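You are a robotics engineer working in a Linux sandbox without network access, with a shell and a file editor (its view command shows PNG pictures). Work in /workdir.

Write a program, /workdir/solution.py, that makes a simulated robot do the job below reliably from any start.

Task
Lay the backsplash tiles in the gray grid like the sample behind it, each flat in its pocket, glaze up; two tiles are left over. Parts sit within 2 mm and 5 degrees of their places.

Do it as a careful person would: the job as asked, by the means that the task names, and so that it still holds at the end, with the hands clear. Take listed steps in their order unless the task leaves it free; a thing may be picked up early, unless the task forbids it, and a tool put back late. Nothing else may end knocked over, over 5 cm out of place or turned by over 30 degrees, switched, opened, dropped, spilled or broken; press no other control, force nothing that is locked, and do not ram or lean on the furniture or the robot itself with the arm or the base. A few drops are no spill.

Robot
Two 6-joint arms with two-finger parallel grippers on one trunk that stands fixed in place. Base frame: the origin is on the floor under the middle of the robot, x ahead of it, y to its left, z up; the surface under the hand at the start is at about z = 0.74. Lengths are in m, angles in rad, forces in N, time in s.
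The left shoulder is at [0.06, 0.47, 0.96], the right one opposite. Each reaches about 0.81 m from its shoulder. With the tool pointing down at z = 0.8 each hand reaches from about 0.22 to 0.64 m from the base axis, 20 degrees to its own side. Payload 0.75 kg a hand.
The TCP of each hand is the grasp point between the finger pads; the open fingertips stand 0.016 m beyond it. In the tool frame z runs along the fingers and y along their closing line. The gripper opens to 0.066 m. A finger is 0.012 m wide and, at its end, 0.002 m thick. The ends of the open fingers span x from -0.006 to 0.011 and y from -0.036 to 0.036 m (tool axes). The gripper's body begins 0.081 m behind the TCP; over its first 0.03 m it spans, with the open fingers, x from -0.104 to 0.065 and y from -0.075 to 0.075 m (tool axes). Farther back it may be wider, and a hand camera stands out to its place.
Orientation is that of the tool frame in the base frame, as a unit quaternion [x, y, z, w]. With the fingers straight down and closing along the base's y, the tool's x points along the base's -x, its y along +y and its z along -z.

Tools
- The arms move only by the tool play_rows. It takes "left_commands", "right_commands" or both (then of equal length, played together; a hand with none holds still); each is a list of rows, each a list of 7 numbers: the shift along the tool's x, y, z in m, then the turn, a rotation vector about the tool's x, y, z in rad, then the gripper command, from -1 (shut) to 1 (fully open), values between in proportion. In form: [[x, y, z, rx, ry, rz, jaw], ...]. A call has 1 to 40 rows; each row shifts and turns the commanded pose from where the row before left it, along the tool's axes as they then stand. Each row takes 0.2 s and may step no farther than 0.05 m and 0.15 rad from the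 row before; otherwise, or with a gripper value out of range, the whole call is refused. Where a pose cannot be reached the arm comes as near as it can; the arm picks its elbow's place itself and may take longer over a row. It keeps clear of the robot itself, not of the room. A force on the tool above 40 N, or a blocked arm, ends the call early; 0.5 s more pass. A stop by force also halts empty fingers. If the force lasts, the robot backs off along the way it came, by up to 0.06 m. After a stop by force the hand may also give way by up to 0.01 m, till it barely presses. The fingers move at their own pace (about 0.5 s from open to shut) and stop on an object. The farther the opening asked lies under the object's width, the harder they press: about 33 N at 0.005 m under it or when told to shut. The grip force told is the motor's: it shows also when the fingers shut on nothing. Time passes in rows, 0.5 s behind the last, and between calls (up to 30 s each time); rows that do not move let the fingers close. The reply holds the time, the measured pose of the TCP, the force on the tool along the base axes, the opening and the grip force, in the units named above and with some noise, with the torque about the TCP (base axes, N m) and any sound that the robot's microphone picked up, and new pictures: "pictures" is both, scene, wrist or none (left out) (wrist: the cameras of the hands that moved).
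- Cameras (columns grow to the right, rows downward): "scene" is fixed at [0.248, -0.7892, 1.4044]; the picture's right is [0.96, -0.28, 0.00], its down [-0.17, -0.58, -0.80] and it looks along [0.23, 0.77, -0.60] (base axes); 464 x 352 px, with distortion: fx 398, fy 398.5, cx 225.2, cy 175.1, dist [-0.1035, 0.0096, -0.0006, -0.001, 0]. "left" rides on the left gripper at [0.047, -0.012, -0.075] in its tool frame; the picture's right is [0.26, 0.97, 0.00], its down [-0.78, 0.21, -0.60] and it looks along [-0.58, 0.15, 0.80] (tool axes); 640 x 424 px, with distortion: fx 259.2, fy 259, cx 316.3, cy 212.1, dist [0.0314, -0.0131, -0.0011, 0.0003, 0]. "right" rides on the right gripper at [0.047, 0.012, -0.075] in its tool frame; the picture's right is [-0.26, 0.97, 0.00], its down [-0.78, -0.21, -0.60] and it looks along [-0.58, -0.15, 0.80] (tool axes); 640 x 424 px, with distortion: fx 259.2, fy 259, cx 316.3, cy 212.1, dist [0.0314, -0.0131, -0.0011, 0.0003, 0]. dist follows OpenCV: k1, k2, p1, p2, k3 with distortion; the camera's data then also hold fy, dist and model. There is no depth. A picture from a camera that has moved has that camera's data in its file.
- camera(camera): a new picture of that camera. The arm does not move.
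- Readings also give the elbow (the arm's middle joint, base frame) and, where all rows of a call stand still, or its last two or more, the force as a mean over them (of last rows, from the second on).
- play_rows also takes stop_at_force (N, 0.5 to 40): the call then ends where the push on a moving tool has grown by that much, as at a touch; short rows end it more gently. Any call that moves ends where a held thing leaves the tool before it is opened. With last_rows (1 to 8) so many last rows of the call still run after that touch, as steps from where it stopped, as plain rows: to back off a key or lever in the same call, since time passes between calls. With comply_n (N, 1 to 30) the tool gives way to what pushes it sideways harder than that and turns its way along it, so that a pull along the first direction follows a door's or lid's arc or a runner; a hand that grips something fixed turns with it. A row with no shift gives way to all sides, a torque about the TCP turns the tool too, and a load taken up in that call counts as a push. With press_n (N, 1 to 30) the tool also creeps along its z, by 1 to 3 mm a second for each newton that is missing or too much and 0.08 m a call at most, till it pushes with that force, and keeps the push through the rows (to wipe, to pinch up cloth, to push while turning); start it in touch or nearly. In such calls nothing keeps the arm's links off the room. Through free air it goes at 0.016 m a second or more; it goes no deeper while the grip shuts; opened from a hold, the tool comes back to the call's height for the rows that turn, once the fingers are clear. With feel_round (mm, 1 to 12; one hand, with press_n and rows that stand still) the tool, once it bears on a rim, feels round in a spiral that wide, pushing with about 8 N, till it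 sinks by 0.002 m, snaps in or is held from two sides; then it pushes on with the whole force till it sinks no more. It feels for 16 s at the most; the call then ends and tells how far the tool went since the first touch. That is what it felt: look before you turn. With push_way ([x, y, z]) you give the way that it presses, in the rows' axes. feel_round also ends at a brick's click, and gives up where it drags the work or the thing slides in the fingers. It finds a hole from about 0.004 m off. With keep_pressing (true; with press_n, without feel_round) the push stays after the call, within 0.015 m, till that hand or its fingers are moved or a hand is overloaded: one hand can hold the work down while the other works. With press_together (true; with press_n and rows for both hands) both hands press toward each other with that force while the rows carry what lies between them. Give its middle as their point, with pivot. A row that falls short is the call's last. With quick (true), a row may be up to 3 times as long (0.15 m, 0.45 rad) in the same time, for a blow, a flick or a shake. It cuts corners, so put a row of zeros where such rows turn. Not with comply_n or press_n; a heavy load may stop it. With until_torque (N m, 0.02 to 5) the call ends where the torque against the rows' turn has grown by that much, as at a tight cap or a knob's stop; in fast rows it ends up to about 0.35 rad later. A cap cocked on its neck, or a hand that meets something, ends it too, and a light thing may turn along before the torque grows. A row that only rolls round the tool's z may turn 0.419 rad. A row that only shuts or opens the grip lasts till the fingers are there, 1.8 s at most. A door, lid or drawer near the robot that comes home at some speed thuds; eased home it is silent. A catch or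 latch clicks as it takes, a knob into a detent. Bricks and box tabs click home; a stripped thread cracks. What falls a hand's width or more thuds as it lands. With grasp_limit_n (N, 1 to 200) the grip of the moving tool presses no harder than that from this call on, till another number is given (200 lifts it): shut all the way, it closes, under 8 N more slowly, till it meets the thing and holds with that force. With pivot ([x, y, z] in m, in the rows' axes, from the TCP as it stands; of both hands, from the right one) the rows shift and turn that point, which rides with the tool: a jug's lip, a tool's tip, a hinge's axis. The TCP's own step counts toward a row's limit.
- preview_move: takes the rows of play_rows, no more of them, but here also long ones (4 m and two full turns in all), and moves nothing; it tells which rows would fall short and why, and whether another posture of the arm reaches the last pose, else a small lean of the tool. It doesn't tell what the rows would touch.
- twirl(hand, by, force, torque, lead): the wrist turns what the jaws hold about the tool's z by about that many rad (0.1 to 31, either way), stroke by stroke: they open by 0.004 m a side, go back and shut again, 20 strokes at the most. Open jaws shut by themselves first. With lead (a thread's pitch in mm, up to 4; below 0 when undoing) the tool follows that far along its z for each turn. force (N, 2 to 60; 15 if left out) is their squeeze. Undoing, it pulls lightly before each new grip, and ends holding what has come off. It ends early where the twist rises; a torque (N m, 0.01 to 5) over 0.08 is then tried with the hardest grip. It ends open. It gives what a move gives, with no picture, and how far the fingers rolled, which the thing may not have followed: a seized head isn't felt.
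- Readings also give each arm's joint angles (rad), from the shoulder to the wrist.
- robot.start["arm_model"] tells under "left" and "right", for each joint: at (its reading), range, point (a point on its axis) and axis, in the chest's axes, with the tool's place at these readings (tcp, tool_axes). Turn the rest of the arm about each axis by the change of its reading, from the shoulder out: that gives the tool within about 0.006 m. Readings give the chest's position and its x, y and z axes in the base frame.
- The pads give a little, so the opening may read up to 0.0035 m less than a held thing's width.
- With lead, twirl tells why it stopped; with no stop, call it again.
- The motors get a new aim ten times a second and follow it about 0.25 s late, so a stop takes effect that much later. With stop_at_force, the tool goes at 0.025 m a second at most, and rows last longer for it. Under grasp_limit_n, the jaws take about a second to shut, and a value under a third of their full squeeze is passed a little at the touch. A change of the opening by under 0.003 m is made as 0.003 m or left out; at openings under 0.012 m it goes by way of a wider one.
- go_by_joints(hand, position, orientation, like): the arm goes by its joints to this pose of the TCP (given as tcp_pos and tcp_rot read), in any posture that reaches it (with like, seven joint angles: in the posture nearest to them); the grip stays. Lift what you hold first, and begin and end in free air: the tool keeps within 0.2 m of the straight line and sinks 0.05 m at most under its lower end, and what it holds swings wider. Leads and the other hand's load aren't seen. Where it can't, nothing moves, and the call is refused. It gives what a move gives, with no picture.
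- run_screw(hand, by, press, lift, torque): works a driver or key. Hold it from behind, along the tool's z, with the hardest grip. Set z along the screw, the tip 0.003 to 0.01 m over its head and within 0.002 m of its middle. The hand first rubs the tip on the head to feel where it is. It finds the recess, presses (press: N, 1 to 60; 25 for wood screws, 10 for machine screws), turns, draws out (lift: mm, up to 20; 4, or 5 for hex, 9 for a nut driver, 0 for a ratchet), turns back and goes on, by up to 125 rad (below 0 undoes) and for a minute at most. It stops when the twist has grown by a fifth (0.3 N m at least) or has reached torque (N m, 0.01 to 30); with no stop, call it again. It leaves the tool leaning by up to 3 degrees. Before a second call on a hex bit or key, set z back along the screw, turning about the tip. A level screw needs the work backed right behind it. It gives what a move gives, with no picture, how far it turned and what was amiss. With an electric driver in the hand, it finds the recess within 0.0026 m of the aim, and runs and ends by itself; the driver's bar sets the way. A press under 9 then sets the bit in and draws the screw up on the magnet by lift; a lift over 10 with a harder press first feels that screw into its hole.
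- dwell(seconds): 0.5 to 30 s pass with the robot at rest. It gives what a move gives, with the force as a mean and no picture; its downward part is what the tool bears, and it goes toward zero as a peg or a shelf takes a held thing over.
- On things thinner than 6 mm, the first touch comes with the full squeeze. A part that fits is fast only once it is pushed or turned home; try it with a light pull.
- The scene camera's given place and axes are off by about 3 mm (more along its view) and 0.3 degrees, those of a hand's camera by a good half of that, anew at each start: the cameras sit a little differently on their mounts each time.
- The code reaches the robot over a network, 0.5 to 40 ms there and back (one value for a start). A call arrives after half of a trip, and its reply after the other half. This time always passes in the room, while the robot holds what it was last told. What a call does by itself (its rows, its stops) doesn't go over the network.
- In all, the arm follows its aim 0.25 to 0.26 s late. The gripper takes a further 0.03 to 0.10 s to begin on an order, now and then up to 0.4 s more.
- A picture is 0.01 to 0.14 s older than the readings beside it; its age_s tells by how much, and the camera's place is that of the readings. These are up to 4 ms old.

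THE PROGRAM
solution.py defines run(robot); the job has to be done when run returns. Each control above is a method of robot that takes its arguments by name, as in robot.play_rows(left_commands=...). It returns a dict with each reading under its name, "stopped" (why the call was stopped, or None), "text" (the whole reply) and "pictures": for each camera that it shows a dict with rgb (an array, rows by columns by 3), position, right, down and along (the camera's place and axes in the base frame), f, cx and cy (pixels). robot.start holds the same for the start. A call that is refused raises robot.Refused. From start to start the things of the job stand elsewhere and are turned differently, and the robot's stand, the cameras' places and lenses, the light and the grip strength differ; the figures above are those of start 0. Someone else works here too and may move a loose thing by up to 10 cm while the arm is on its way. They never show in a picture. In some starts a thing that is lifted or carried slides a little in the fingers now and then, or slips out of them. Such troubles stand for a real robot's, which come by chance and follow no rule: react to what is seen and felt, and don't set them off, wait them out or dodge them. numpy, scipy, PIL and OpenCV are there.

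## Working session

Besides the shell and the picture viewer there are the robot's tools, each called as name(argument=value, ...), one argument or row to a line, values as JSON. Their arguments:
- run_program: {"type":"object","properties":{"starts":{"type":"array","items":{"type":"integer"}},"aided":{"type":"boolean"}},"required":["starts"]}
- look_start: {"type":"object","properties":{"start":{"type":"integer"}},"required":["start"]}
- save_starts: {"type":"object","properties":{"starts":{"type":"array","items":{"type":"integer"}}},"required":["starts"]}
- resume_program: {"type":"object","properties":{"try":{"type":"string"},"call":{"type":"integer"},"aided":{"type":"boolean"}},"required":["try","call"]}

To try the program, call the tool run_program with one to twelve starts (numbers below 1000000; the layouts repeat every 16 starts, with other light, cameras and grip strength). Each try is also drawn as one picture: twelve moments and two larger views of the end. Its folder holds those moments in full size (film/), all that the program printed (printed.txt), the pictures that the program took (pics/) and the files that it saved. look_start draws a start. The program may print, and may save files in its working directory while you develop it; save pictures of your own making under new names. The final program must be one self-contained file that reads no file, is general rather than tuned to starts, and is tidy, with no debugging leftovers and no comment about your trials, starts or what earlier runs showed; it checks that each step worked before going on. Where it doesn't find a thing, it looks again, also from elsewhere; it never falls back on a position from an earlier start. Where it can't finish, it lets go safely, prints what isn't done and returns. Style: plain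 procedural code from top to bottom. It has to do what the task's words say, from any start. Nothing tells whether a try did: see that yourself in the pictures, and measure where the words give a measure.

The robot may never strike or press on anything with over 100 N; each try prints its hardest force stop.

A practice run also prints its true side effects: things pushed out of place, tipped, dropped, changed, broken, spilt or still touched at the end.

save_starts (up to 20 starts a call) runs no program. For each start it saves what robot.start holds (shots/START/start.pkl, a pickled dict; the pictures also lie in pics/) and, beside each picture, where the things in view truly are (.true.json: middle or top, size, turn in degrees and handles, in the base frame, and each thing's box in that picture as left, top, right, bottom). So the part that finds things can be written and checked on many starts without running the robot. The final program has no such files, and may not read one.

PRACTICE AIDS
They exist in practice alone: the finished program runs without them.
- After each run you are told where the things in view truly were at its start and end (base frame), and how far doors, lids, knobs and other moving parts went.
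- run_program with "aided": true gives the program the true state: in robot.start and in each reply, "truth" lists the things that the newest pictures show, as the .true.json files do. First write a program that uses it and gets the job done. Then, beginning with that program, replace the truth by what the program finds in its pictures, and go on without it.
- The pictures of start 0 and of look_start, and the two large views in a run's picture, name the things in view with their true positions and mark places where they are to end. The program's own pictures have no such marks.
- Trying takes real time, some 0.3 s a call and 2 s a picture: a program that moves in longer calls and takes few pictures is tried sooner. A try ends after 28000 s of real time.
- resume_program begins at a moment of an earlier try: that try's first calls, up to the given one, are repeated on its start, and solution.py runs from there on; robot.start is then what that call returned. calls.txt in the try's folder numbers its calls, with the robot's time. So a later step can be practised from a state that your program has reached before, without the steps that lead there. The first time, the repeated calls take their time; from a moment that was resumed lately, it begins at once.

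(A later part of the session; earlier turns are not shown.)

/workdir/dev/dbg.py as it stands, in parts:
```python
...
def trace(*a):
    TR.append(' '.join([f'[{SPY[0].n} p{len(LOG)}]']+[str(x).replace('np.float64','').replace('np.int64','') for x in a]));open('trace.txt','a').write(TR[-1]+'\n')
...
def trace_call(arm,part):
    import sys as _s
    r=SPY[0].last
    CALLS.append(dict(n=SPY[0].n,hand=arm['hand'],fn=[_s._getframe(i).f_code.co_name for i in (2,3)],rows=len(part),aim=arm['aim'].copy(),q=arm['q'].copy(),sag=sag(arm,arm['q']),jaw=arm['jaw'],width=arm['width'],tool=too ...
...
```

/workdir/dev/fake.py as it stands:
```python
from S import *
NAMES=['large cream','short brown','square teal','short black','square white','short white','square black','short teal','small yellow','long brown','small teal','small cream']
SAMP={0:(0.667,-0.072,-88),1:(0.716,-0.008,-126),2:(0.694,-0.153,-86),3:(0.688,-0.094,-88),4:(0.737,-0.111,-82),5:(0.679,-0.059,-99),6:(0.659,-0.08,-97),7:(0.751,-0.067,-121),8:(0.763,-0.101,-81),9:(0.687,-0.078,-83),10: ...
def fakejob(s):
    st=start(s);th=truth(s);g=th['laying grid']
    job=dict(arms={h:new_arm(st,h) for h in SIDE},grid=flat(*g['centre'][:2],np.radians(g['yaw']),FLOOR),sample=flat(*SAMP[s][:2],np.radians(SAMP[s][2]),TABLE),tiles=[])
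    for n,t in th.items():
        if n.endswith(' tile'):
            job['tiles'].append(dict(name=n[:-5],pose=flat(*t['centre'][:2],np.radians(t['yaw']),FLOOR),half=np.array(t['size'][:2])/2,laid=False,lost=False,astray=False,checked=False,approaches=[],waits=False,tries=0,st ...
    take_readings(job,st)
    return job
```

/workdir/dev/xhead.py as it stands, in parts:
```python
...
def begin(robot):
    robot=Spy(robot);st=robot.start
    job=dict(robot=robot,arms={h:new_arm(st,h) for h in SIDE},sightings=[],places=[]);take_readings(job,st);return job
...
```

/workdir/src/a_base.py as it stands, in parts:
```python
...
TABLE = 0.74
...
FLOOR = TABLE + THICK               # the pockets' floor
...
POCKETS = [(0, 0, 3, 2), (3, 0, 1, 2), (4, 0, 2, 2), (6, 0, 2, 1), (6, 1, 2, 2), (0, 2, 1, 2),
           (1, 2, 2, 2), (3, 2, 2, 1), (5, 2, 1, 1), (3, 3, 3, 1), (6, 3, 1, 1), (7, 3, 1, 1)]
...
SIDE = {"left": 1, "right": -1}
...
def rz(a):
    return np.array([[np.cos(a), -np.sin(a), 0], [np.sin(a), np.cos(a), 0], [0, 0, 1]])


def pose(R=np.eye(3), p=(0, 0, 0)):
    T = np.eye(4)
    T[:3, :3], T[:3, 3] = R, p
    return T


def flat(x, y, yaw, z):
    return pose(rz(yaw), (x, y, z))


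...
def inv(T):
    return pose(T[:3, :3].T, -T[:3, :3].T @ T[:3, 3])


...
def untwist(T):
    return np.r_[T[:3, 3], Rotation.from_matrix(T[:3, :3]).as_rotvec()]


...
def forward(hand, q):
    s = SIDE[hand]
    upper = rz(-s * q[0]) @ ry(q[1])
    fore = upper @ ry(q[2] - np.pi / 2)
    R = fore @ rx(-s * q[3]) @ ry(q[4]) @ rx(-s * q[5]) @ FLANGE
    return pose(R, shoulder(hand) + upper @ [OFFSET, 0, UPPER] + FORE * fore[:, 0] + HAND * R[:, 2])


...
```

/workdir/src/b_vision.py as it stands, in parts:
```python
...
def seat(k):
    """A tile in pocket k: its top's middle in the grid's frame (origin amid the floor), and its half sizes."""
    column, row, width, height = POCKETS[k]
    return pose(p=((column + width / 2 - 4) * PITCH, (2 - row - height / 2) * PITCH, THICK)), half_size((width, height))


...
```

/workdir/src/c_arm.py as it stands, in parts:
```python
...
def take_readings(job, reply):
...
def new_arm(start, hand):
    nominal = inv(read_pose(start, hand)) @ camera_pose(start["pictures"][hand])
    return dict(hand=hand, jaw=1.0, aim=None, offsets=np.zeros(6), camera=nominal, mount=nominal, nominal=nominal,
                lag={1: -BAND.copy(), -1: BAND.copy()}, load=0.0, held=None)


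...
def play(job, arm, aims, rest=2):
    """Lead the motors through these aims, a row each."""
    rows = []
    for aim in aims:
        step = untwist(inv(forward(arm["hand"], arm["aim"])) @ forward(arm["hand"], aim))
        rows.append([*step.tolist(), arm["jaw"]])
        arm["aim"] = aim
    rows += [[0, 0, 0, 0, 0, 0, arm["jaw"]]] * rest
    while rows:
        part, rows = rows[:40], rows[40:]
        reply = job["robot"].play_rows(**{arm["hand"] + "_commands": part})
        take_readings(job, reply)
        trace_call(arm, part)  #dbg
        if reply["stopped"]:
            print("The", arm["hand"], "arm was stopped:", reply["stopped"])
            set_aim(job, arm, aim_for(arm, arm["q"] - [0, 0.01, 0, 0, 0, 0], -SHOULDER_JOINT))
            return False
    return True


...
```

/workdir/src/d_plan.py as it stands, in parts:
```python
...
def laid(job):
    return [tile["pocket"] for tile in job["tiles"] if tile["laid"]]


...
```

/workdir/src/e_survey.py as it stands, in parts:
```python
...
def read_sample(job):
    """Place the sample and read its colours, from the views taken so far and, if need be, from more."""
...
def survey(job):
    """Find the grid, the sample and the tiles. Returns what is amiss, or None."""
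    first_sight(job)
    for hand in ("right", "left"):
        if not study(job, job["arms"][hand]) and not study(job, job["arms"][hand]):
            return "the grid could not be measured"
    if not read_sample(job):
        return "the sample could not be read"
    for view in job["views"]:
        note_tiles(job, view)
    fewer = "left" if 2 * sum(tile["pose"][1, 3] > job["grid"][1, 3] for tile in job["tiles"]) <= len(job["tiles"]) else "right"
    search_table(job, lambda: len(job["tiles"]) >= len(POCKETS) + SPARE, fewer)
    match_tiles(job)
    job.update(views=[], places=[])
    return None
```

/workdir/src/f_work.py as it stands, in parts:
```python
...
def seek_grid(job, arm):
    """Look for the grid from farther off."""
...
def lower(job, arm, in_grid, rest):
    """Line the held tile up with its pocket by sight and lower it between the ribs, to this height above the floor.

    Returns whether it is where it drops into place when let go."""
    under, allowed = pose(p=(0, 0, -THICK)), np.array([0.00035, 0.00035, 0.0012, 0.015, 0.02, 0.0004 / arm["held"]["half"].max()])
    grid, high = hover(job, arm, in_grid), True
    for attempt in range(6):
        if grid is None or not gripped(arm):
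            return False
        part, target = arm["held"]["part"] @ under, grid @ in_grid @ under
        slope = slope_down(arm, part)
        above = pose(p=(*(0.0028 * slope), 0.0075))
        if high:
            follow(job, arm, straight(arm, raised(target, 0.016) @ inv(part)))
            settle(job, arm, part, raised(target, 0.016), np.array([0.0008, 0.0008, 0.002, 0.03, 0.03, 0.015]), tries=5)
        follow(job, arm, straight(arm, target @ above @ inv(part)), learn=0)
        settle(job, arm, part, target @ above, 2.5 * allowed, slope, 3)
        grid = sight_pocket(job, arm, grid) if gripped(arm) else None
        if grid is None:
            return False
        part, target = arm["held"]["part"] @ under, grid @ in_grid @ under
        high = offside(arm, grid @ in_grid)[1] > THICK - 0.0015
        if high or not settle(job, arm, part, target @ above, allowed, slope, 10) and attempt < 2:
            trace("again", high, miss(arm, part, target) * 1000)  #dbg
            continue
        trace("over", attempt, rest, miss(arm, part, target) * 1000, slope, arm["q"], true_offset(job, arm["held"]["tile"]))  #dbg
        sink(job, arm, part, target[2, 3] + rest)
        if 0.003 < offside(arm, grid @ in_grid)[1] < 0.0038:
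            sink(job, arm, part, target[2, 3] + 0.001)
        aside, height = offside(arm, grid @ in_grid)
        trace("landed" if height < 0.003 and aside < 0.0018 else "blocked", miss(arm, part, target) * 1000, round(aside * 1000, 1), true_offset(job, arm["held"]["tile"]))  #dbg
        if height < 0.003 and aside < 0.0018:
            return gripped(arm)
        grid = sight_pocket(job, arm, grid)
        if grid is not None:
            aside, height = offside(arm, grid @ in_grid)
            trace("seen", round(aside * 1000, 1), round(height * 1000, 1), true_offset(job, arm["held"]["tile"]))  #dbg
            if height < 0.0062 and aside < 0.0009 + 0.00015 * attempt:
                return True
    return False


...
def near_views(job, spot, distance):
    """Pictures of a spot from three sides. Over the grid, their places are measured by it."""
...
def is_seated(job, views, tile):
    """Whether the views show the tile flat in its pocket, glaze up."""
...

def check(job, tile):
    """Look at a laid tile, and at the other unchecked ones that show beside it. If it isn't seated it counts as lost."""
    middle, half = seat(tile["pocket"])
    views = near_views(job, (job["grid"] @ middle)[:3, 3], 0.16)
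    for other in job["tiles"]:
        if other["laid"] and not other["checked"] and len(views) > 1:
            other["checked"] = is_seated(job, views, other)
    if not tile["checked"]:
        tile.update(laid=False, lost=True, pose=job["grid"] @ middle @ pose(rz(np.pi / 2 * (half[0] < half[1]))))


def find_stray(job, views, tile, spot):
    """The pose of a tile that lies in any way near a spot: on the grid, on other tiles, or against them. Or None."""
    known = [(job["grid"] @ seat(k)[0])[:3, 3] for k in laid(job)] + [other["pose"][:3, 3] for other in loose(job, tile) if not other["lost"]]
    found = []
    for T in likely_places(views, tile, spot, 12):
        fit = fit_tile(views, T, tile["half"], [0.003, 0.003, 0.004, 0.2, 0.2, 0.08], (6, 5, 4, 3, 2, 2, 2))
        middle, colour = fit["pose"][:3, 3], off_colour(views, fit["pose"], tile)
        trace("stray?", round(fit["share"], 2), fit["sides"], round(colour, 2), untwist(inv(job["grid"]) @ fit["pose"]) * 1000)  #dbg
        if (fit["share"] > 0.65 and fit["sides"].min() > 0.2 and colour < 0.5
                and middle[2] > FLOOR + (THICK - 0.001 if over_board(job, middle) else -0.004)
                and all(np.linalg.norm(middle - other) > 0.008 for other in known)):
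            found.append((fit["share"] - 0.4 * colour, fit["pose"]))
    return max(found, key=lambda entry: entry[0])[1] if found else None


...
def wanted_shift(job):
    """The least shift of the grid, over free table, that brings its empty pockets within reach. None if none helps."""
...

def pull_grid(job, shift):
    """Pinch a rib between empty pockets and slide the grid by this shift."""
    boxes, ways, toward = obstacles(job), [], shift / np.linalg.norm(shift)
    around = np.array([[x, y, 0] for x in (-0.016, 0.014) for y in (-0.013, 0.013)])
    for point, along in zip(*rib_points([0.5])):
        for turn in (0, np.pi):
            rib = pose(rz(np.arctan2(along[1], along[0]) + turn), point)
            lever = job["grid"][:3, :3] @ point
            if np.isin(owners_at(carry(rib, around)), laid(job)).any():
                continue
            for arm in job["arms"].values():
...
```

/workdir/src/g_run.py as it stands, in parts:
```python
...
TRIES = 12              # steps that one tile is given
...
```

```bash
cd /workdir; cat src/g_run.py dev/dbg.py dev/drop.py
```

```text
# ---------------------------------------------------------------- the job
TRIES = 12              # steps that one tile is given


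def distrust(job, frame, half):
    """Mark the laid tiles round a place as unchecked, since the fingers or a tile may have touched them."""
    round_about = owners_at(carry(inv(job["grid"]) @ frame, tile_edges(np.ones(3), half + 0.012)[0]))
    for tile in job["wanted"]:
        tile["checked"] = tile["checked"] and tile["pocket"] not in round_about


def advance(job, tile):
    """Do the next step that brings this tile toward its pocket."""
    if tile["lost"] and not find_again(job, tile):
        tile["tries"] += 3
        return
    if tile["laid"]:
        return
    seconds = lays(job, tile)
    if not seconds:
        shift = wanted_shift(job)
        if shift is not None:
            pull_grid(job, shift)
        return
    plan = plan_move(job, tile, seconds)
    trace("=====", true_name(job, tile), tile["astray"], plan and (plan[0]["arm"]["hand"], plan[0]["half"], round(plan[0]["hemmed"], 1), round(plan[0]["cost"], 1), round(plan[1]["cost"], 1), plan[2]))  #dbg
    if not (tile["waits"] or tile["astray"]) and (plan is None or plan[0]["hemmed"]):
        tile["waits"] = True
        return
    distrust(job, tile["pose"], tile["half"])
    if plan is None:
        shift_tile(job, tile)
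        return
    first, second, direct = plan
    taken = take(job, tile, first)
    if taken and direct:
        distrust(job, second["frame"], second["half"])
        lay(job, tile, second)
    elif taken:
        set_down(job, first["arm"], second["frame"])
    empty_hand(job, first["arm"])
    if tile["laid"]:
        check(job, tile)
    elif taken and direct and not tile["lost"]:
        seek_grid(job, first["arm"])


def urgency(tile):
    """Strays and checks come first, then the inner pockets, while the fingers have room round them."""
    column, row, width, height = POCKETS[tile["pocket"]]
    outer = (column == 0) + (row == 0) + (column + width == 8) + (row + height == 4)
    return not (tile["lost"] or tile["astray"]), not tile["laid"], tile["waits"], tile["tries"] // 4, outer, width * height


def lay_tiles(job):
    """Work till each tile has been seen seated in its pocket or has used up its steps."""
    while True:
        left = [tile for tile in job["wanted"] if not tile["checked"] and (tile["laid"] or tile["tries"] < TRIES)]
        if not left:
            return
        tile = min(left, key=urgency)
        if tile["laid"]:
            check(job, tile)
        else:
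            tile["tries"] += 1
            advance(job, tile)


def run(robot):
    job = dict(robot=robot, arms={hand: new_arm(robot.start, hand) for hand in SIDE}, sightings=[], places=[], views=[],
               grid=flat(0.48, 0, 0, FLOOR), sample=flat(0.68, -0.05, -np.pi / 2, TABLE), glazes={}, tiles=[], wanted=[])
    take_readings(job, robot.start)
    amiss = survey(job)
    if amiss:
        print("No tile is laid, since", amiss)
    else:
        shift = wanted_shift(job)
        if shift is not None:
            pull_grid(job, shift)
        lay_tiles(job)
        for tile in job["wanted"]:
            tile["checked"] = False
        lay_tiles(job)
    for arm in job["arms"].values():
        park(job, arm)
    for k, (column, row, _, _) in enumerate(POCKETS):
        if not amiss and k not in laid(job):
            print(f"Not done: the pocket that begins in row {row + 1}, column {column + 1} of the grid has no tile seated in it.")
    if len(laid(job)) == len(POCKETS):
        print("All", len(POCKETS), "tiles are laid and were seen flat in their pockets.")


import pickle, time
np.set_printoptions(precision=2, suppress=True, linewidth=220)
LOG = []
TR = []
NAMES=['large cream','short brown','square teal','short black','square white','short white','square black','short teal','small yellow','long brown','small teal','small cream']
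class Spy:
    def __init__(s,r): s.r=r;s.start=r.start;s.Refused=r.Refused;s.n=0;s.truth={t['name']:t for t in r.start.get('truth',[])}
    def __getattr__(s,k):
        def f(**a):
            if k=='play_rows' and s.truth and False:a['pictures']='wrist'
            r=getattr(s.r,k)(**a);s.n+=1;s.last=r;s.clock=r.get('clock')
            for t in r.get('truth',[]):s.truth[t['name']]=t
            return r
        return f
SPY=[None]
def trace(*a):
    TR.append(' '.join([f'[{SPY[0].n} p{len(LOG)}]']+[str(x).replace('np.float64','').replace('np.int64','') for x in a]));open('trace.txt','a').write(TR[-1]+'\n')
CALLS=[]
def trace_call(arm,part):
    import sys as _s
    r=SPY[0].last
    CALLS.append(dict(n=SPY[0].n,hand=arm['hand'],fn=[_s._getframe(i).f_code.co_name for i in (2,3)],rows=len(part),aim=arm['aim'].copy(),q=arm['q'].copy(),sag=sag(arm,arm['q']),jaw=arm['jaw'],width=arm['width'],tool=tool_at(arm),force=r[arm['hand']+'_wrist_force'],lag={k:v.copy() for k,v in arm['lag'].items()},stopped=r['stopped'],clock=r['clock']))
def tpose(t): return flat(*t['centre'][:2],np.radians(t['yaw']),t['centre'][2])
def true_name(job,tile):
    if 'name' not in tile and SPY[0].truth:
        c=[t for t in SPY[0].truth.values() if t['name'].endswith('tile')]
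        tile['name']=min(c,key=lambda t:np.linalg.norm(np.array(t['centre'][:2])-tile['pose'][:2,3]))['name']
    return tile.get('name',tile['pocket'] is not None and NAMES[tile['pocket']])
def true_offset(job,tile):
    th=SPY[0].truth
    if not th:return ''
    t=th[true_name(job,tile)];d=inv(tpose(th['laying grid'])@seat(tile['pocket'])[0])@tpose(t)
    return 'TRUE',((d[:3,3]+[0,0,.002])*1000).round(1),round(np.degrees(wrap(yaw_of(d),np.pi/2)),1),t.get('tilt')
def true_pose(job,tile):
    th=SPY[0].truth
    if not th:return ''
    t=th[true_name(job,tile)];d=inv(on_table(tpose(th['laying grid']),FLOOR))@tpose(t)
    return 'TRUE',((d[:3,3]+[0,0,.006])*1000).round(1),round(yaw_of(d)*1000),t.get('tilt')
EVENTS=[]
def _snap(job,views,tile):
    return dict(views=[(v['index'],v['pose']) for v in views],G=job['grid'],pocket=tile['pocket'],truth=dict(SPY[0].truth),name=true_name(job,tile),n=SPY[0].n,tiles=[{k:t.get(k) for k in('pose','half','pocket','laid','looks','shade','lost','astray','checked','name')} for t in job['tiles']])
def trace_seat(job,views,tile): EVENTS.append(dict(_snap(job,views,tile),kind='seat'))
def trace_stray(job,views,tile,spot,T):
    EVENTS.append(dict(_snap(job,views,tile),kind='stray',spot=spot,T=T));trace("stray", T is not None and untwist(inv(job["grid"]) @ T) * 1000, true_pose(job, tile))
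_look=look
def look(job,arm):
    v=_look(job,arm);v['index']=len(LOG)
    LOG.append(dict(tag=str(SPY[0].n),hand=arm['hand'],rgb=cv2.imencode('.png',v['colour'].astype(np.uint8))[1],view={k:v[k] for k in('f','fy','cx','cy','dist','q','pose')},mount=arm['mount'],width=arm['width'],truth=dict(SPY[0].truth),G=job['grid'],laid=laid(job),fn=[__import__('sys')._getframe(i).f_code.co_name for i in (1,2,3)],held=arm['held'] and dict(part=arm['held']['part'],grasp=arm['held']['grasp'],half=arm['held']['half'],pocket=arm['held']['tile']['pocket']),tiles=[{k:t.get(k) for k in('pose','half','pocket','laid','looks','shade','lost','astray','checked','name')} for t in job['tiles']]))
    return v
_run=run
def run(robot):
    SPY[0]=Spy(robot);LOG.clear();EVENTS.clear();CALLS.clear();t0=time.time();c0=time.process_time()
    try:_run(SPY[0])
    finally:
        pickle.dump(LOG,open('log.pkl','wb'));pickle.dump(EVENTS,open('events.pkl','wb'));pickle.dump(CALLS,open('calls.pkl','wb'));print('calls',SPY[0].n,'pics',len(LOG),'real',round(time.time()-t0),'cpu',round(time.process_time()-c0))
CHEAT={}
def cheat(job,tile): return np.array(CHEAT.get(tile['pocket'],(0,0)))/1000

# practice of the recovery: tiles are dropped or mislaid on purpose
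import random
RND=random.Random()
DONE=set()
P_DROP,P_MIS=0.5,0.3
_lower=lower
def lower(job,arm,in_grid,rest):
    tile=arm['held']['tile'];r=RND.random()
    if tile['pocket'] in DONE or r>P_DROP+P_MIS:
        DONE.add(tile['pocket']);return _lower(job,arm,in_grid,rest)
    DONE.add(tile['pocket']);part=arm['held']['part']
    if r<P_DROP:
        for _ in range(50):
            B=pose(p=(RND.uniform(-.09,.03),RND.uniform(-.09,.09),CARRY-FLOOR))@job['grid']@in_grid@pose(rz(RND.uniform(-.5,.5)))@inv(part)
            a=RND.uniform(0,6.28);A=pose(p=(.05*np.cos(a),.05*np.sin(a),0))@B
            if all(can_stand(arm,obstacles(job),T,OPEN) is not None for T in(A,B)):break
        else:return _lower(job,arm,in_grid,rest)
        if not travel(job,arm,A):return False
        arm['jaw']=float(np.clip(2*(2*arm['held']['half'][1]+.004)/OPEN-1,-1,1))
        follow(job,arm,straight(arm,B,step=.03),.04,learn=0);set_opening(job,arm,0,rest=3);look(job,arm)
        trace('DROPPED',true_name(job,tile),true_pose(job,tile))
        return False
    a=RND.uniform(0,6.28);d=RND.uniform(.0022,.0032)
    off=pose(rz(RND.uniform(-1,1)*.001/arm['held']['half'].max()),(d*np.cos(a),d*np.sin(a),.0035))
    ok=_lower(job,arm,in_grid@off,rest)
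    trace('MISLAID',ok,true_name(job,tile),true_offset(job,tile))
    return ok
```

```bash
cd /workdir; cp -r src src_019b; python - <<'E'
import re
p='src/c_arm.py';s=open(p).read()
old='''    rows = []
    for aim in aims:
        step = untwist(inv(forward(arm["hand"], arm["aim"])) @ forward(arm["hand"], aim))
        rows.append([*step.tolist(), arm["jaw"]])
        arm["aim"] = aim
    rows += [[0, 0, 0, 0, 0, 0, arm["jaw"]]] * rest
    while rows:
        part, rows = rows[:40], rows[40:]
        reply = job["robot"].play_rows(**{arm["hand"] + "_commands": part})
        take_readings(job, reply)
        trace_call(arm, part)  #dbg
'''
new='''    aims = [*aims] + [aims[-1] if aims else arm["aim"]] * rest
    while aims:
        part, aims = aims[:40], aims[40:]
        poses = [forward(arm["hand"], aim) for aim in [arm["aim"], *part]]
        rows = [[*untwist(inv(A) @ B).round(9).tolist(), arm["jaw"]] for A, B in zip(poses, poses[1:])]
        reply = job["robot"].play_rows(**{arm["hand"] + "_commands": rows})
        arm["aim"] = part[-1]
        take_readings(job, reply)
        trace_call(arm, part)  #dbg
'''
assert old in s
open(p,'w').write(s.replace(old,new))
p='src/g_run.py';s=open(p).read()
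old=s[s.index('def lay_tiles'):]
new='''def attempt(job, step, *what):
    """Do a step. Where the robot refuses it or a measurement breaks down, put down what the hands hold and go on."""
    try:
        return step(job, *what)
    except (job["robot"].Refused, ValueError, IndexError, cv2.error) as trouble:
        print("A step was given up:", trouble)
        trace("EXCEPTION", __import__("traceback").format_exc())  #dbg
        for arm in job["arms"].values():
            if step is not empty_hand:
                attempt(job, empty_hand, arm)
        return None


def lay_tiles(job):
    """Work till each tile has been seen seated in its pocket or has used up its steps."""
    while True:
        left = [tile for tile in job["wanted"] if not tile["checked"] and (tile["laid"] or tile["tries"] < TRIES)]
        if not left:
            return
        tile = min(left, key=urgency)
        if not tile["laid"]:
            tile["tries"] += 1
            attempt(job, advance, tile)
        if tile["laid"] and not attempt(job, check, tile):
            middle, half = seat(tile["pocket"])
            tile.update(laid=False, lost=True, pose=job["grid"] @ middle @ pose(rz(np.pi / 2 * (half[0] < half[1]))))


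def run(robot):
    job = dict(robot=robot, arms={hand: new_arm(robot.start, hand) for hand in SIDE}, sightings=[], places=[], views=[],
               grid=flat(0.48, 0, 0, FLOOR), sample=flat(0.68, -0.05, -np.pi / 2, TABLE), glazes={}, tiles=[], wanted=[])
    take_readings(job, robot.start)
    if attempt(job, survey):
        attempt(job, draw_grid_near)
        lay_tiles(job)
        for tile in job["wanted"]:
            tile["checked"] = False
        lay_tiles(job)
    for arm in job["arms"].values():
        attempt(job, park, arm)
    for k, (column, row, _, _) in enumerate(POCKETS):
        if k not in laid(job):
            print(f"Not done: no tile is seated in the pocket that begins in row {row + 1}, column {column + 1} of the grid.")
    if len(laid(job)) == len(POCKETS):
        print("All", len(POCKETS), "tiles are laid and were seen flat in their pockets.")
'''
s=s.replace(old,new)
old='''    if not seconds:
        shift = wanted_shift(job)
        if shift is not None:
            pull_grid(job, shift)
        return
'''
new='''    if not seconds:
        draw_grid_near(job)
        return
'''
assert old in s; s=s.replace(old,new)
old='''    if tile["laid"]:
        check(job, tile)
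    elif taken and direct and not tile["lost"]:
        seek_grid(job, first["arm"])
'''
new='''    if taken and direct and not tile["laid"] and not tile["lost"]:
        seek_grid(job, first["arm"])
'''
assert old in s; s=s.replace(old,new)
open(p,'w').write(s)

p='src/f_work.py';s=open(p).read()
old=s[s.index('def check(job, tile)'):s.index('def find_stray')]
new='''def check(job, tile):
    """Look at a laid tile, and at the other unchecked ones that show beside it. Returns whether it is seated."""
    views = [] if tile["checked"] else near_views(job, (job["grid"] @ seat(tile["pocket"])[0])[:3, 3], 0.16)
    for other in job["tiles"]:
        if other["laid"] and not other["checked"] and len(views) > 1:
            other["checked"] = is_seated(job, views, other)
    return tile["checked"]


'''
s=s.replace(old,new)
old='''def pull_grid(job, shift):
    """Pinch a rib between empty pockets and slide the grid by this shift."""
    boxes,'''
new='''def draw_grid_near(job):
    """Where some pockets are hard to reach, pinch a rib between empty ones and slide the grid nearer."""
    shift = wanted_shift(job)
    if shift is None:
        return
    boxes,'''
assert old in s; s=s.replace(old,new)
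s=s.replace("for attempt in range(6):","for n in range(6):").replace("and attempt < 2","and n < 2").replace('trace("over", attempt,','trace("over", n,').replace("0.00015 * attempt","0.00015 * n")
open(p,'w').write(s)

p='src/e_survey.py';s=open(p).read()
s=s.replace('''    """Find the grid, the sample and the tiles. Returns what is amiss, or None."""''','''    """Find the grid, the sample and the tiles. Returns whether the work can begin."""''')
s=s.replace('''            return "the grid could not be measured"
    if not read_sample(job):
        return "the sample could not be read"
''','''            print("The", hand, "hand could not measure the grid.")
            return False
    if not read_sample(job):
        print("The sample could not be read.")
        return False
''')
s=s.replace('''    job.update(views=[], places=[])
    return None''','''    job.update(views=[], places=[])
    return True''')
open(p,'w').write(s)
E
grep -n "attempt\|pull_grid" src/*.py dev/fake.py dev/t24.py; sh dev/mk.sh; cat dev/t24.py | head -40
```

```text
src/g_run.py:53:def attempt(job, step, *what):
src/g_run.py:62:                attempt(job, empty_hand, arm)
src/g_run.py:75:            attempt(job, advance, tile)
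src/g_run.py:76:        if tile["laid"] and not attempt(job, check, tile):
src/g_run.py:85:    if attempt(job, survey):
src/g_run.py:86:        attempt(job, draw_grid_near)
src/g_run.py:92:        attempt(job, park, arm)
from fake import *
np.set_printoptions(precision=2,suppress=True,linewidth=200)
for s in range(16):
    job=fakejob(s);t0=time.time()
    h0=hardest_pocket(job,np.zeros(3));sh=wanted_shift(job)
    if sh is not None: job['grid']=pose(p=sh)@job['grid']
    h1=hardest_pocket(job,np.zeros(3));t1=time.time()
    out=[]
    for t in sorted([t for t in job['tiles'] if t['pocket'] is not None],key=urgency):
        sec=lays(job,t);p=plan_move(job,t,sec) if sec else None
        if p is None: out.append(f"{t['pocket']}:NONE")
        else:
            b=p[1] if p[2] else easiest(sec,1)[0]
            out.append(f"{t['pocket']}:{'D' if p[2] else 'S'}{b['q'][2]:.1f}c{crowding(dict(job,tiles=[o for o in job['tiles'] if o is not t]),b)}"+(f"h{p[0]['hemmed']:.1f}" if p[0]['hemmed'] else ''))
        t['laid']=True
    print(s,round(h0,1),None if sh is None else sh[:2]*100,round(h1,1),round(t1-t0,1),round(time.time()-t1,1),' '.join(out))
```

run_program(
  starts=[16,17,18,19,20,21,22,23],
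  aided=true,
)

```text
start 16: the program ran to its end; ended at 1711 s after 922 calls; force stops 0; side effects: none; picture: runs/020_start16/film.png
truly, at the start (base frame, m): laying grid middle [0.535, -0.06, 0.748], turned -90.0 degrees; large cream tile middle [0.461, -0.255, 0.746], turned 2.0 degrees; short brown tile middle [0.405, 0.201, 0.746], turned -18.0 degrees; square teal tile middle [0.383, 0.1, 0.746], turned -63.0 degrees; short black tile middle [0.627, -0.363, 0.746], turned -90.0 degrees; square white tile middle [0.572, 0.128, 0.746], turned -100.0 degrees; short white tile middle [0.396, -0.326, 0.746], turned 19.0 degrees; square black tile middle [0.599, -0.252, 0.746], turned -78.0 degrees; short teal tile middle [0.476, 0.127, 0.746], turned 11.0 degrees; small yellow tile middle [0.485, 0.236, 0.746], turned -119.0 degrees; long brown tile middle [0.727, -0.336, 0.746], turned -74.0 degrees; small teal tile middle [0.544, -0.316, 0.746], turned -55.0 degrees; small cream tile middle [0.541, 0.266, 0.746], turned -72.0 degrees; tap handle middle [0.523, -0.66, 0.876], turned -90.0 degrees; brass ferrule middle [0.523, -0.66, 0.836], turned -90.0 degrees; faucet bonnet middle [0.523, -0.66, 0.817], turned -90.0 degrees
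truly, at the end (base frame, m): laying grid middle [0.516, -0.034, 0.748], turned -88.0 degrees; large cream tile middle [0.543, 0.037, 0.758], turned -88.0 degrees; short brown tile middle [0.544, -0.019, 0.758], turned -179.0 degrees; square teal tile middle [0.545, -0.061, 0.758], turned -88.0 degrees; short black tile middle [0.56, -0.117, 0.758], turned -88.0 degrees; square white tile middle [0.518, -0.118, 0.758], turned -88.0 degrees; short white tile middle [0.486, 0.063, 0.758], turned 2.0 degrees; square black tile middle [0.487, 0.021, 0.758], turned -87.0 degrees; short teal tile middle [0.503, -0.034, 0.758], turned -88.0 degrees; small yellow tile middle [0.503, -0.077, 0.758], turned -178.0 degrees; long brown tile middle [0.474, -0.049, 0.758], turned -88.0 degrees; small teal tile middle [0.476, -0.105, 0.758], turned 2.0 degrees; small cream tile middle [0.477, -0.133, 0.758], turned -87.0 degrees; scrap tray middle [0.52, -0.51, 0.751], turned -90.0 degrees; small white tile middle [0.64, 0.225, 0.746], turned -90.0 degrees
All 12 tiles are laid and were seen flat in their pockets.
calls 922 pics 161 real 1095 cpu 112

start 17: the program ran to its end; ended at 1460 s after 835 calls; force stops 0; side effects: none; picture: runs/020_start17/film.png
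truly, at the start (base frame, m): laying grid middle [0.499, 0.029, 0.748], turned -94.0 degrees; large cream tile middle [0.457, -0.157, 0.746], turned -8.0 degrees; short brown tile middle [0.407, 0.393, 0.746], turned -29.0 degrees; square teal tile middle [0.349, 0.178, 0.746], turned 174.0 degrees; short black tile middle [0.582, -0.249, 0.746], turned -120.0 degrees; square white tile middle [0.52, 0.209, 0.746], turned -98.0 degrees; short white tile middle [0.356, -0.166, 0.746], turned -11.0 degrees; square black tile middle [0.55, -0.15, 0.746], turned -95.0 degrees; short teal tile middle [0.438, 0.248, 0.746], turned 29.0 degrees; small yellow tile middle [0.505, 0.275, 0.746], turned 67.0 degrees; long brown tile middle [0.669, -0.225, 0.746], turned -63.0 degrees; small teal tile middle [0.407, -0.248, 0.746], turned -69.0 degrees; small cream tile middle [0.643, 0.3, 0.746], turned -89.0 degrees; small white tile middle [0.59, 0.325, 0.746], turned -90.0 degrees; square brown tile middle [0.615, 0.24, 0.746], turned -90.0 degrees; mosaic sample middle [0.738, -0.029, 0.817], turned -125.0 degrees
truly, at the end (base frame, m): laying grid middle [0.5, 0.03, 0.748], turned -93.0 degrees; large cream tile middle [0.532, 0.098, 0.758], turned -93.0 degrees; short brown tile middle [0.528, 0.043, 0.758], turned 177.0 degrees; square teal tile middle [0.526, 0.001, 0.758], turned 87.0 degrees; short black tile middle [0.536, -0.057, 0.758], turned -93.0 degrees; square white tile middle [0.495, -0.054, 0.758], turned 177.0 degrees; short white tile middle [0.478, 0.129, 0.758], turned -4.0 degrees; square black tile middle [0.475, 0.087, 0.758], turned -93.0 degrees; short teal tile middle [0.487, 0.031, 0.758], turned 87.0 degrees; small yellow tile middle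 [0.483, -0.011, 0.758], turned -3.0 degrees; long brown tile middle [0.457, 0.019, 0.758], turned 87.0 degrees; small teal tile middle [0.454, -0.037, 0.758], turned -93.0 degrees; small cream tile middle [0.452, -0.065, 0.758], turned -93.0 degrees; scrap tray middle [0.47, -0.41, 0.751], turned -90.0 degrees; tap handle middle [0.473, -0.56, 0.876], turned -90.0 degrees; faucet bonnet middle [0.473, -0.56, 0.817], turned -90.0 degrees
All 12 tiles are laid and were seen flat in their pockets.
calls 835 pics 157 real 972 cpu 105

start 18: the program ran to its end; ended at 1536 s after 841 calls; force stops 0; side effects: none; picture: runs/020_start18/film.png
truly, at the start (base frame, m): laying grid middle [0.471, -0.069, 0.748], turned -20.0 degrees; large cream tile middle [0.376, -0.229, 0.746], turned 12.0 degrees; short brown tile middle [0.569, 0.305, 0.746], turned -19.0 degrees; square teal tile middle [0.402, 0.154, 0.746], turned -93.0 degrees; short black tile middle [0.567, -0.292, 0.746], turned -66.0 degrees; square white tile middle [0.523, 0.127, 0.746], turned -84.0 degrees; short white tile middle [0.4, -0.388, 0.746], turned 122.0 degrees; square black tile middle [0.485, -0.226, 0.746], turned -89.0 degrees; short teal tile middle [0.533, 0.208, 0.746], turned 1.0 degrees; small yellow tile middle [0.402, 0.085, 0.746], turned -106.0 degrees; long brown tile middle [0.623, -0.355, 0.746], turned -80.0 degrees; small teal tile middle [0.388, -0.307, 0.746], turned -60.0 degrees; small cream tile middle [0.488, 0.278, 0.746], turned -87.0 degrees; small white tile middle [0.59, 0.225, 0.746], turned -90.0 degrees; square brown tile middle [0.615, 0.14, 0.746], turned -90.0 degrees
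truly, at the end (base frame, m): laying grid middle [0.471, -0.07, 0.748], turned -19.0 degrees; large cream tile middle [0.414, -0.02, 0.758], turned -19.0 degrees; short brown tile middle [0.466, -0.039, 0.758], turned -109.0 degrees; square teal tile middle [0.506, -0.052, 0.758], turned -109.0 degrees; short black tile middle [0.564, -0.059, 0.758], turned -19.0 degrees; square white tile middle [0.55, -0.098, 0.758], turned -109.0 degrees; short white tile middle [0.368, -0.064, 0.758], turned -109.0 degrees; square black tile middle [0.408, -0.078, 0.758], turned -19.0 degrees; short teal tile middle [0.466, -0.084, 0.758], turned 161.0 degrees; small yellow tile middle [0.505, -0.098, 0.758], turned -109.0 degrees; long brown tile middle [0.47, -0.115, 0.758], turned 161.0 degrees; small teal tile middle [0.522, -0.133, 0.758], turned -21.0 degrees; small cream tile middle [0.549, -0.143, 0.758], turned 161.0 degrees; scrap tray middle [0.47, -0.51, 0.751], turned -90.0 degrees; faucet bonnet middle [0.473, -0.66, 0.817], turned -90.0 degrees; small white tile middle [0.59, 0.225, 0.746], turned -90.0 degrees
The right arm was stopped: stopped in row 7 (right hand): the held thing left the tool; the commanded pose is now the measured one
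All 12 tiles are laid and were seen flat in their pockets.
calls 841 pics 148 real 954 cpu 96

start 19: the program ran to its end; ended at 1238 s after 716 calls; force stops 0; side effects: none; picture: runs/020_start19/film.png
truly, at the start (base frame, m): laying grid middle [0.443, -0.105, 0.748], turned -96.0 degrees; large cream tile middle [0.44, -0.289, 0.746], turned -10.0 degrees; short brown tile middle [0.446, 0.244, 0.746], turned -50.0 degrees; square teal tile middle [0.438, 0.087, 0.746], turned -57.0 degrees; short black tile middle [0.541, -0.292, 0.746], turned -83.0 degrees; square white tile middle [0.585, 0.002, 0.746], turned -123.0 degrees; short white tile middle [0.525, -0.408, 0.746], turned -146.0 degrees; square black tile middle [0.632, -0.302, 0.746], turned 173.0 degrees; short teal tile middle [0.532, 0.109, 0.746], turned 14.0 degrees; small yellow tile middle [0.344, 0.169, 0.746], turned 3.0 degrees; long brown tile middle [0.599, -0.414, 0.746], turned -104.0 degrees; small teal tile middle [0.343, -0.29, 0.746], turned -52.0 degrees; small cream tile middle [0.505, 0.219, 0.746], turned -91.0 degrees; small white tile middle [0.59, 0.175, 0.746], turned -90.0 degrees; square brown tile middle [0.615, 0.09, 0.746], turned -90.0 degrees; mosaic sample middle [0.715, -0.093, 0.817], turned -88.0 degrees
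truly, at the end (base frame, m): laying grid middle [0.445, -0.104, 0.748], turned -95.0 degrees; large cream tile middle [0.48, -0.037, 0.758], turned -95.0 degrees; short brown tile middle [0.474, -0.092, 0.758], turned 175.0 degrees; square teal tile middle [0.47, -0.135, 0.758], turned -95.0 degrees; short black tile middle [0.48, -0.191, 0.758], turned -95.0 degrees; square white tile middle [0.438, -0.187, 0.758], turned -95.0 degrees; short white tile middle [0.426, -0.004, 0.758], turned 175.0 degrees; square black tile middle [0.422, -0.046, 0.758], turned 175.0 degrees; short teal tile middle [0.431, -0.103, 0.758], turned -94.0 degrees; small yellow tile middle [0.428, -0.144, 0.758], turned -5.0 degrees; long brown tile middle [0.402, -0.114, 0.758], turned -95.0 degrees; small teal tile middle [0.397, -0.17, 0.758], turned -5.0 degrees; small cream tile middle [0.395, -0.198, 0.758], turned -95.0 degrees; scrap tray middle [0.47, -0.56, 0.751], turned -90.0 degrees
All 12 tiles are laid and were seen flat in their pockets.
calls 716 pics 135 real 829 cpu 88

start 20: the program ran to its end; ended at 1764 s after 952 calls; force stops 0; side effects: none; picture: runs/020_start20/film.png
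truly, at the start (base frame, m): laying grid middle [0.585, -0.106, 0.748], turned -91.0 degrees; large cream tile middle [0.474, -0.295, 0.746], turned 11.0 degrees; short brown tile middle [0.446, 0.138, 0.746], turned 3.0 degrees; square teal tile middle [0.434, -0.043, 0.746], turned -89.0 degrees; short black tile middle [0.603, -0.322, 0.746], turned -97.0 degrees; square white tile middle [0.633, 0.092, 0.746], turned -90.0 degrees; short white tile middle [0.521, -0.455, 0.746], turned -31.0 degrees; square black tile middle [0.69, -0.3, 0.746], turned -87.0 degrees; short teal tile middle [0.533, 0.092, 0.746], turned 1.0 degrees; small yellow tile middle [0.472, 0.081, 0.746], turned -68.0 degrees; long brown tile middle [0.697, -0.389, 0.746], turned -118.0 degrees; small teal tile middle [0.506, -0.396, 0.746], turned -124.0 degrees; small cream tile middle [0.538, 0.18, 0.746], turned -101.0 degrees
truly, at the end (base frame, m): laying grid middle [0.551, -0.121, 0.748], turned -90.0 degrees; large cream tile middle [0.58, -0.051, 0.758], turned -90.0 degrees; short brown tile middle [0.579, -0.107, 0.758], turned 1.0 degrees; square teal tile middle [0.58, -0.149, 0.758], turned -90.0 degrees; short black tile middle [0.594, -0.206, 0.758], turned -90.0 degrees; square white tile middle [0.552, -0.205, 0.758], turned 90.0 degrees; short white tile middle [0.523, -0.023, 0.758], turned 0.0 degrees; square black tile middle [0.523, -0.066, 0.758], turned 0.0 degrees; short teal tile middle [0.538, -0.121, 0.758], turned -90.0 degrees; small yellow tile middle [0.537, -0.164, 0.758], turned -90.0 degrees; long brown tile middle [0.509, -0.136, 0.758], turned -90.0 degrees; small teal tile middle [0.51, -0.192, 0.758], turned -89.0 degrees; small cream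 tile middle [0.509, -0.22, 0.758], turned 180.0 degrees; scrap tray middle [0.57, -0.56, 0.751], turned -90.0 degrees
The right arm was stopped: stopped in row 7 (right hand): the held thing left the tool; the commanded pose is now the measured one
The right arm was stopped: stopped in row 11 (right hand): the held thing left the tool; the commanded pose is now the measured one
The right arm was stopped: stopped in row 9 (right hand): the held thing left the tool; the commanded pose is now the measured one
All 12 tiles are laid and were seen flat in their pockets.
calls 952 pics 173 real 1078 cpu 129

start 21: the program ran to its end; ended at 1257 s after 703 calls; force stops 0; side effects: none; picture: runs/020_start21/film.png
truly, at the start (base frame, m): laying grid middle [0.397, -0.012, 0.748], turned -12.0 degrees; large cream tile middle [0.391, -0.165, 0.746], turned -20.0 degrees; short brown tile middle [0.454, 0.361, 0.746], turned 1.0 degrees; square teal tile middle [0.365, 0.16, 0.746], turned -71.0 degrees; short black tile middle [0.51, -0.293, 0.746], turned -69.0 degrees; square white tile middle [0.52, 0.148, 0.746], turned -101.0 degrees; short white tile middle [0.531, -0.36, 0.746], turned -17.0 degrees; square black tile middle [0.545, -0.204, 0.746], turned -94.0 degrees; short teal tile middle [0.534, 0.225, 0.746], turned -146.0 degrees; small yellow tile middle [0.442, 0.191, 0.746], turned -56.0 degrees; long brown tile middle [0.626, -0.325, 0.746], turned -84.0 degrees; small teal tile middle [0.408, -0.239, 0.746], turned -85.0 degrees; small cream tile middle [0.565, 0.344, 0.746], turned -75.0 degrees; small white tile middle [0.59, 0.275, 0.746], turned -90.0 degrees; square brown tile middle [0.615, 0.19, 0.746], turned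 -90.0 degrees; mosaic sample middle [0.704, -0.066, 0.817], turned -98.0 degrees
truly, at the end (base frame, m): laying grid middle [0.399, -0.015, 0.748], turned -11.0 degrees; large cream tile middle [0.335, 0.027, 0.758], turned -11.0 degrees; short brown tile middle [0.39, 0.016, 0.758], turned 79.0 degrees; square teal tile middle [0.431, 0.008, 0.758], turned -101.0 degrees; short black tile middle [0.49, 0.01, 0.758], turned 169.0 degrees; square white tile middle [0.481, -0.031, 0.758], turned -101.0 degrees; short white tile middle [0.296, -0.023, 0.758], turned 79.0 degrees; square black tile middle [0.338, -0.031, 0.758], turned -11.0 degrees; short teal tile middle [0.396, -0.029, 0.758], turned 168.0 degrees; small yellow tile middle [0.437, -0.037, 0.758], turned -102.0 degrees; long brown tile middle [0.404, -0.059, 0.758], turned 169.0 degrees; small teal tile middle [0.459, -0.07, 0.758], turned -102.0 degrees; small cream tile middle [0.487, -0.075, 0.758], turned -101.0 degrees; scrap tray middle [0.47, -0.46, 0.751], turned -90.0 degrees; tap handle middle [0.473, -0.61, 0.876], turned -90.0 degrees; faucet bonnet middle [0.473, -0.61, 0.817], turned -90.0 degrees
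All 12 tiles are laid and were seen flat in their pockets.
calls 703 pics 135 real 835 cpu 93

start 22: the program ran to its end; ended at 1184 s after 702 calls; force stops 0; side effects: none; picture: runs/020_start22/film.png
truly, at the start (base frame, m): laying grid middle [0.483, -0.06, 0.748], turned -107.0 degrees; large cream tile middle [0.389, -0.252, 0.746], turned -18.0 degrees; short brown tile middle [0.337, 0.283, 0.746], turned -12.0 degrees; square teal tile middle [0.385, 0.127, 0.746], turned -82.0 degrees; short black tile middle [0.506, -0.34, 0.746], turned -74.0 degrees; square white tile middle [0.529, 0.13, 0.746], turned -97.0 degrees; short white tile middle [0.382, -0.344, 0.746], turned -20.0 degrees; square black tile middle [0.546, -0.246, 0.746], turned -102.0 degrees; short teal tile middle [0.515, 0.197, 0.746], turned 0.0 degrees; small yellow tile middle [0.39, 0.208, 0.746], turned -105.0 degrees; long brown tile middle [0.638, -0.385, 0.746], turned 109.0 degrees; small teal tile middle [0.448, -0.335, 0.746], turned 128.0 degrees; small cream tile middle [0.493, 0.27, 0.746], turned -100.0 degrees; mosaic sample middle [0.685, -0.082, 0.817], turned -95.0 degrees; small white tile middle [0.59, 0.225, 0.746], turned -90.0 degrees; square brown tile middle [0.615, 0.14, 0.746], turned -90.0 degrees
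truly, at the end (base frame, m): laying grid middle [0.484, -0.061, 0.748], turned -107.0 degrees; large cream tile middle [0.531, -0.002, 0.758], turned -107.0 degrees; short brown tile middle [0.514, -0.055, 0.758], turned 163.0 degrees; square teal tile middle [0.503, -0.096, 0.758], turned -107.0 degrees; short black tile middle [0.5, -0.153, 0.758], turned -107.0 degrees; square white tile middle [0.459, -0.141, 0.758], turned 162.0 degrees; short white tile middle [0.485, 0.041, 0.758], turned -17.0 degrees; square black tile middle [0.472, 0.001, 0.758], turned -107.0 degrees; short teal tile middle [0.471, -0.056, 0.758], turned -107.0 degrees; small yellow tile middle [0.458, -0.097, 0.758], turned 163.0 degrees; long brown tile middle [0.439, -0.061, 0.758], turned 73.0 degrees; small teal tile middle [0.424, -0.115, 0.758], turned 163.0 degrees; small cream tile middle [0.415, -0.143, 0.758], turned 163.0 degrees; scrap tray middle [0.47, -0.51, 0.751], turned -90.0 degrees; small white tile middle [0.59, 0.225, 0.746], turned -90.0 degrees; square brown tile middle [0.615, 0.14, 0.746], turned -90.0 degrees
All 12 tiles are laid and were seen flat in their pockets.
calls 702 pics 133 real 800 cpu 85

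start 23: the program ran to its end; ended at 2079 s after 1051 calls; force stops 0; side effects: none; picture: runs/020_start23/film.png
truly, at the start (base frame, m): laying grid middle [0.543, -0.007, 0.748], turned -82.0 degrees; large cream tile middle [0.397, -0.185, 0.746], turned 19.0 degrees; short brown tile middle [0.389, 0.297, 0.746], turned 21.0 degrees; square teal tile middle [0.416, 0.157, 0.746], turned -94.0 degrees; short black tile middle [0.553, -0.279, 0.746], turned -100.0 degrees; square white tile middle [0.582, 0.17, 0.746], turned -8.0 degrees; short white tile middle [0.427, -0.303, 0.746], turned -24.0 degrees; square black tile middle [0.553, -0.188, 0.746], turned -71.0 degrees; short teal tile middle [0.493, 0.184, 0.746], turned -4.0 degrees; small yellow tile middle [0.586, 0.236, 0.746], turned -98.0 degrees; long brown tile middle [0.622, -0.331, 0.746], turned -57.0 degrees; small teal tile middle [0.481, -0.167, 0.746], turned -96.0 degrees; small cream tile middle [0.599, 0.341, 0.746], turned -90.0 degrees; small white tile middle [0.64, 0.275, 0.746], turned -90.0 degrees; square brown tile middle [0.665, 0.19, 0.746], turned -90.0 degrees
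truly, at the end (base frame, m): laying grid middle [0.537, 0.0, 0.748], turned -82.0 degrees; large cream tile middle [0.555, 0.074, 0.758], turned -82.0 degrees; short brown tile middle [0.563, 0.019, 0.758], turned 8.0 degrees; square teal tile middle [0.569, -0.023, 0.758], turned -172.0 degrees; short black tile middle [0.591, -0.077, 0.758], turned -81.0 degrees; square white tile middle [0.55, -0.083, 0.758], turned 9.0 degrees; short white tile middle [0.495, 0.094, 0.758], turned 8.0 degrees; square black tile middle [0.501, 0.052, 0.758], turned -81.0 degrees; short teal tile middle [0.524, -0.002, 0.758], turned -81.0 degrees; small yellow tile middle [0.53, -0.043, 0.758], turned -79.0 degrees; long brown tile middle [0.498, -0.02, 0.758], turned 98.0 degrees; small teal tile middle [0.506, -0.075, 0.758], turned -83.0 degrees; small cream tile middle [0.51, -0.103, 0.758], turned -81.0 degrees; scrap tray middle [0.52, -0.46, 0.751], turned -90.0 degrees; tap handle middle [0.523, -0.61, 0.876], turned -90.0 degrees; faucet bonnet middle [0.523, -0.61, 0.817], turned -90.0 degrees
All 12 tiles are laid and were seen flat in their pockets.
calls 1051 pics 177 real 1277 cpu 134
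```

```bash
cd /workdir; ls runs/020_start16; cat dev/t21.py; cat dev/t25.py; python dev/t21.py 020
```

```text
calls.pkl
calls.txt
events.pkl
film
film.png
log.pkl
pics
printed.txt
solution.py
trace.txt
import re,glob,sys,numpy as np
np.set_printoptions(precision=2,suppress=True,linewidth=220)
R=[]
for f in glob.glob(f'/workdir/runs/{sys.argv[1]}*/trace.txt'):
    L=open(f).read().split('\n')
    for i,l in enumerate(L):
        if '] over ' in l:
            A=[np.array(x.split(),float) for x in re.findall(r'\[([-\d\. ]+)\]',l)[:3]]
            n=next(x for x in L[i+1:] if re.search('] (landed|blocked)',x));B=np.array(re.findall(r'\[([-\d\. ]+)\]',n)[0].split(),float)
            sl=A[1];pred=A[0][:2]-(A[0][2]-B[2])*sl
            R.append([A[2][2],'landed' in n,*(B[:2]-pred),*sl,B[2],float(l.split('over ')[1].split()[1]),*(A[0][:2]-(A[0][2]+3.5)*sl),*B[:2]])
R=np.array(R)
for a,b in((0,.7),(.7,.85),(.85,1),(1,1.2),(1.2,1.5),(1.5,3)):
    m=(R[:,0]>=a)&(R[:,0]<b);u=R[m,4:6]/np.linalg.norm(R[m,4:6],axis=1,keepdims=True);rad=(R[m,2:4]*u).sum(1);tan=R[m,2]*u[:,1]-R[m,3]*u[:,0];ok=R[m,1]>0
    print(a,b,m.sum(),'landed',R[m,1].mean().round(2),'slope',np.linalg.norm(R[m,4:6],axis=1).mean().round(2),'radial drift ok',rad[ok].mean().round(2),rad[ok].std().round(2),'blocked',rad[~ok].round(1),'tan',tan.std().round(2))
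import re,glob,sys,numpy as np
np.set_printoptions(precision=2,suppress=True,linewidth=220)
R=[]
for f in sorted(glob.glob(f'/workdir/runs/{sys.argv[1]}*/trace.txt')):
    for l in open(f):
        if '] seat ' in l and 'TRUE' in l:
            p=int(re.search(r' p(\d+)',l).group(1));body=l.split('] seat ')[1]
            n=[float(x) for x in re.findall(r'-?\d+\.?\d*(?:e-?\d+)?',body)]
            R.append([int(f.split('start')[1].split('/')[0]),p]+n)
R=np.array(R)
# start pic | k nviews hshare hs4 fshare fs4 tw6 col | true xyz yaw tilt
bad=(R[:,23]>.5)|(R[:,25]>2)
ok=(R[:,3]>1)&(R[:,5:9].min(1)>.3)&(R[:,4]>np.maximum(.62,R[:,9]-.3))&(R[:,20]<.6)
print(len(R),'bad',bad.sum(),'bad passed',(bad&ok).sum(),'good failed',(~bad&~ok).sum())
near=abs(R[:,21:23]).max(1)<6
def show(m):
    for r in R[m]:print(int(r[0]),'p%d'%r[1],'k%d'%r[2],'n%d'%r[3],'home',r[4],r[5:9],'free',r[9],r[10:14],r[14:20].round(),'col',r[20],'TRUE',r[21:])
print('bad near');show(bad&near)
print('good failed');show(~bad&~ok&(np.arange(len(R))%int(sys.argv[2])==0))
print(np.percentile(R[~bad&ok][:,[4,9,20]],[0,2,10,50,90,100],axis=0))
0 0.7 7 landed 0.86 slope 0.29 radial drift ok -0.75 0.49 blocked [-2.] tan 0.38
0.7 0.85 16 landed 0.69 slope 0.29 radial drift ok -0.61 0.52 blocked [-0.8 -0.1 -1.  -1.9 -1.4] tan 0.43
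0.85 1 13 landed 0.77 slope 0.31 radial drift ok -0.6 0.48 blocked [-1.1 -1.2 -1.8] tan 0.51
1 1.2 29 landed 0.59 slope 0.32 radial drift ok -0.55 0.43 blocked [-0.7 -1.9 -1.9  0.  -0.6 -0.2 -0.4 -0.8 -0.5 -0.4 -1.5 -1.8] tan 0.51
1.2 1.5 32 landed 0.75 slope 0.33 radial drift ok -0.62 0.49 blocked [-3.1 -1.6 -1.2 -2.6 -2.3  0.6 -2.  -1.2] tan 0.43
1.5 3 17 landed 1.0 slope 0.37 radial drift ok -0.69 0.36 blocked [] tan 0.55
```

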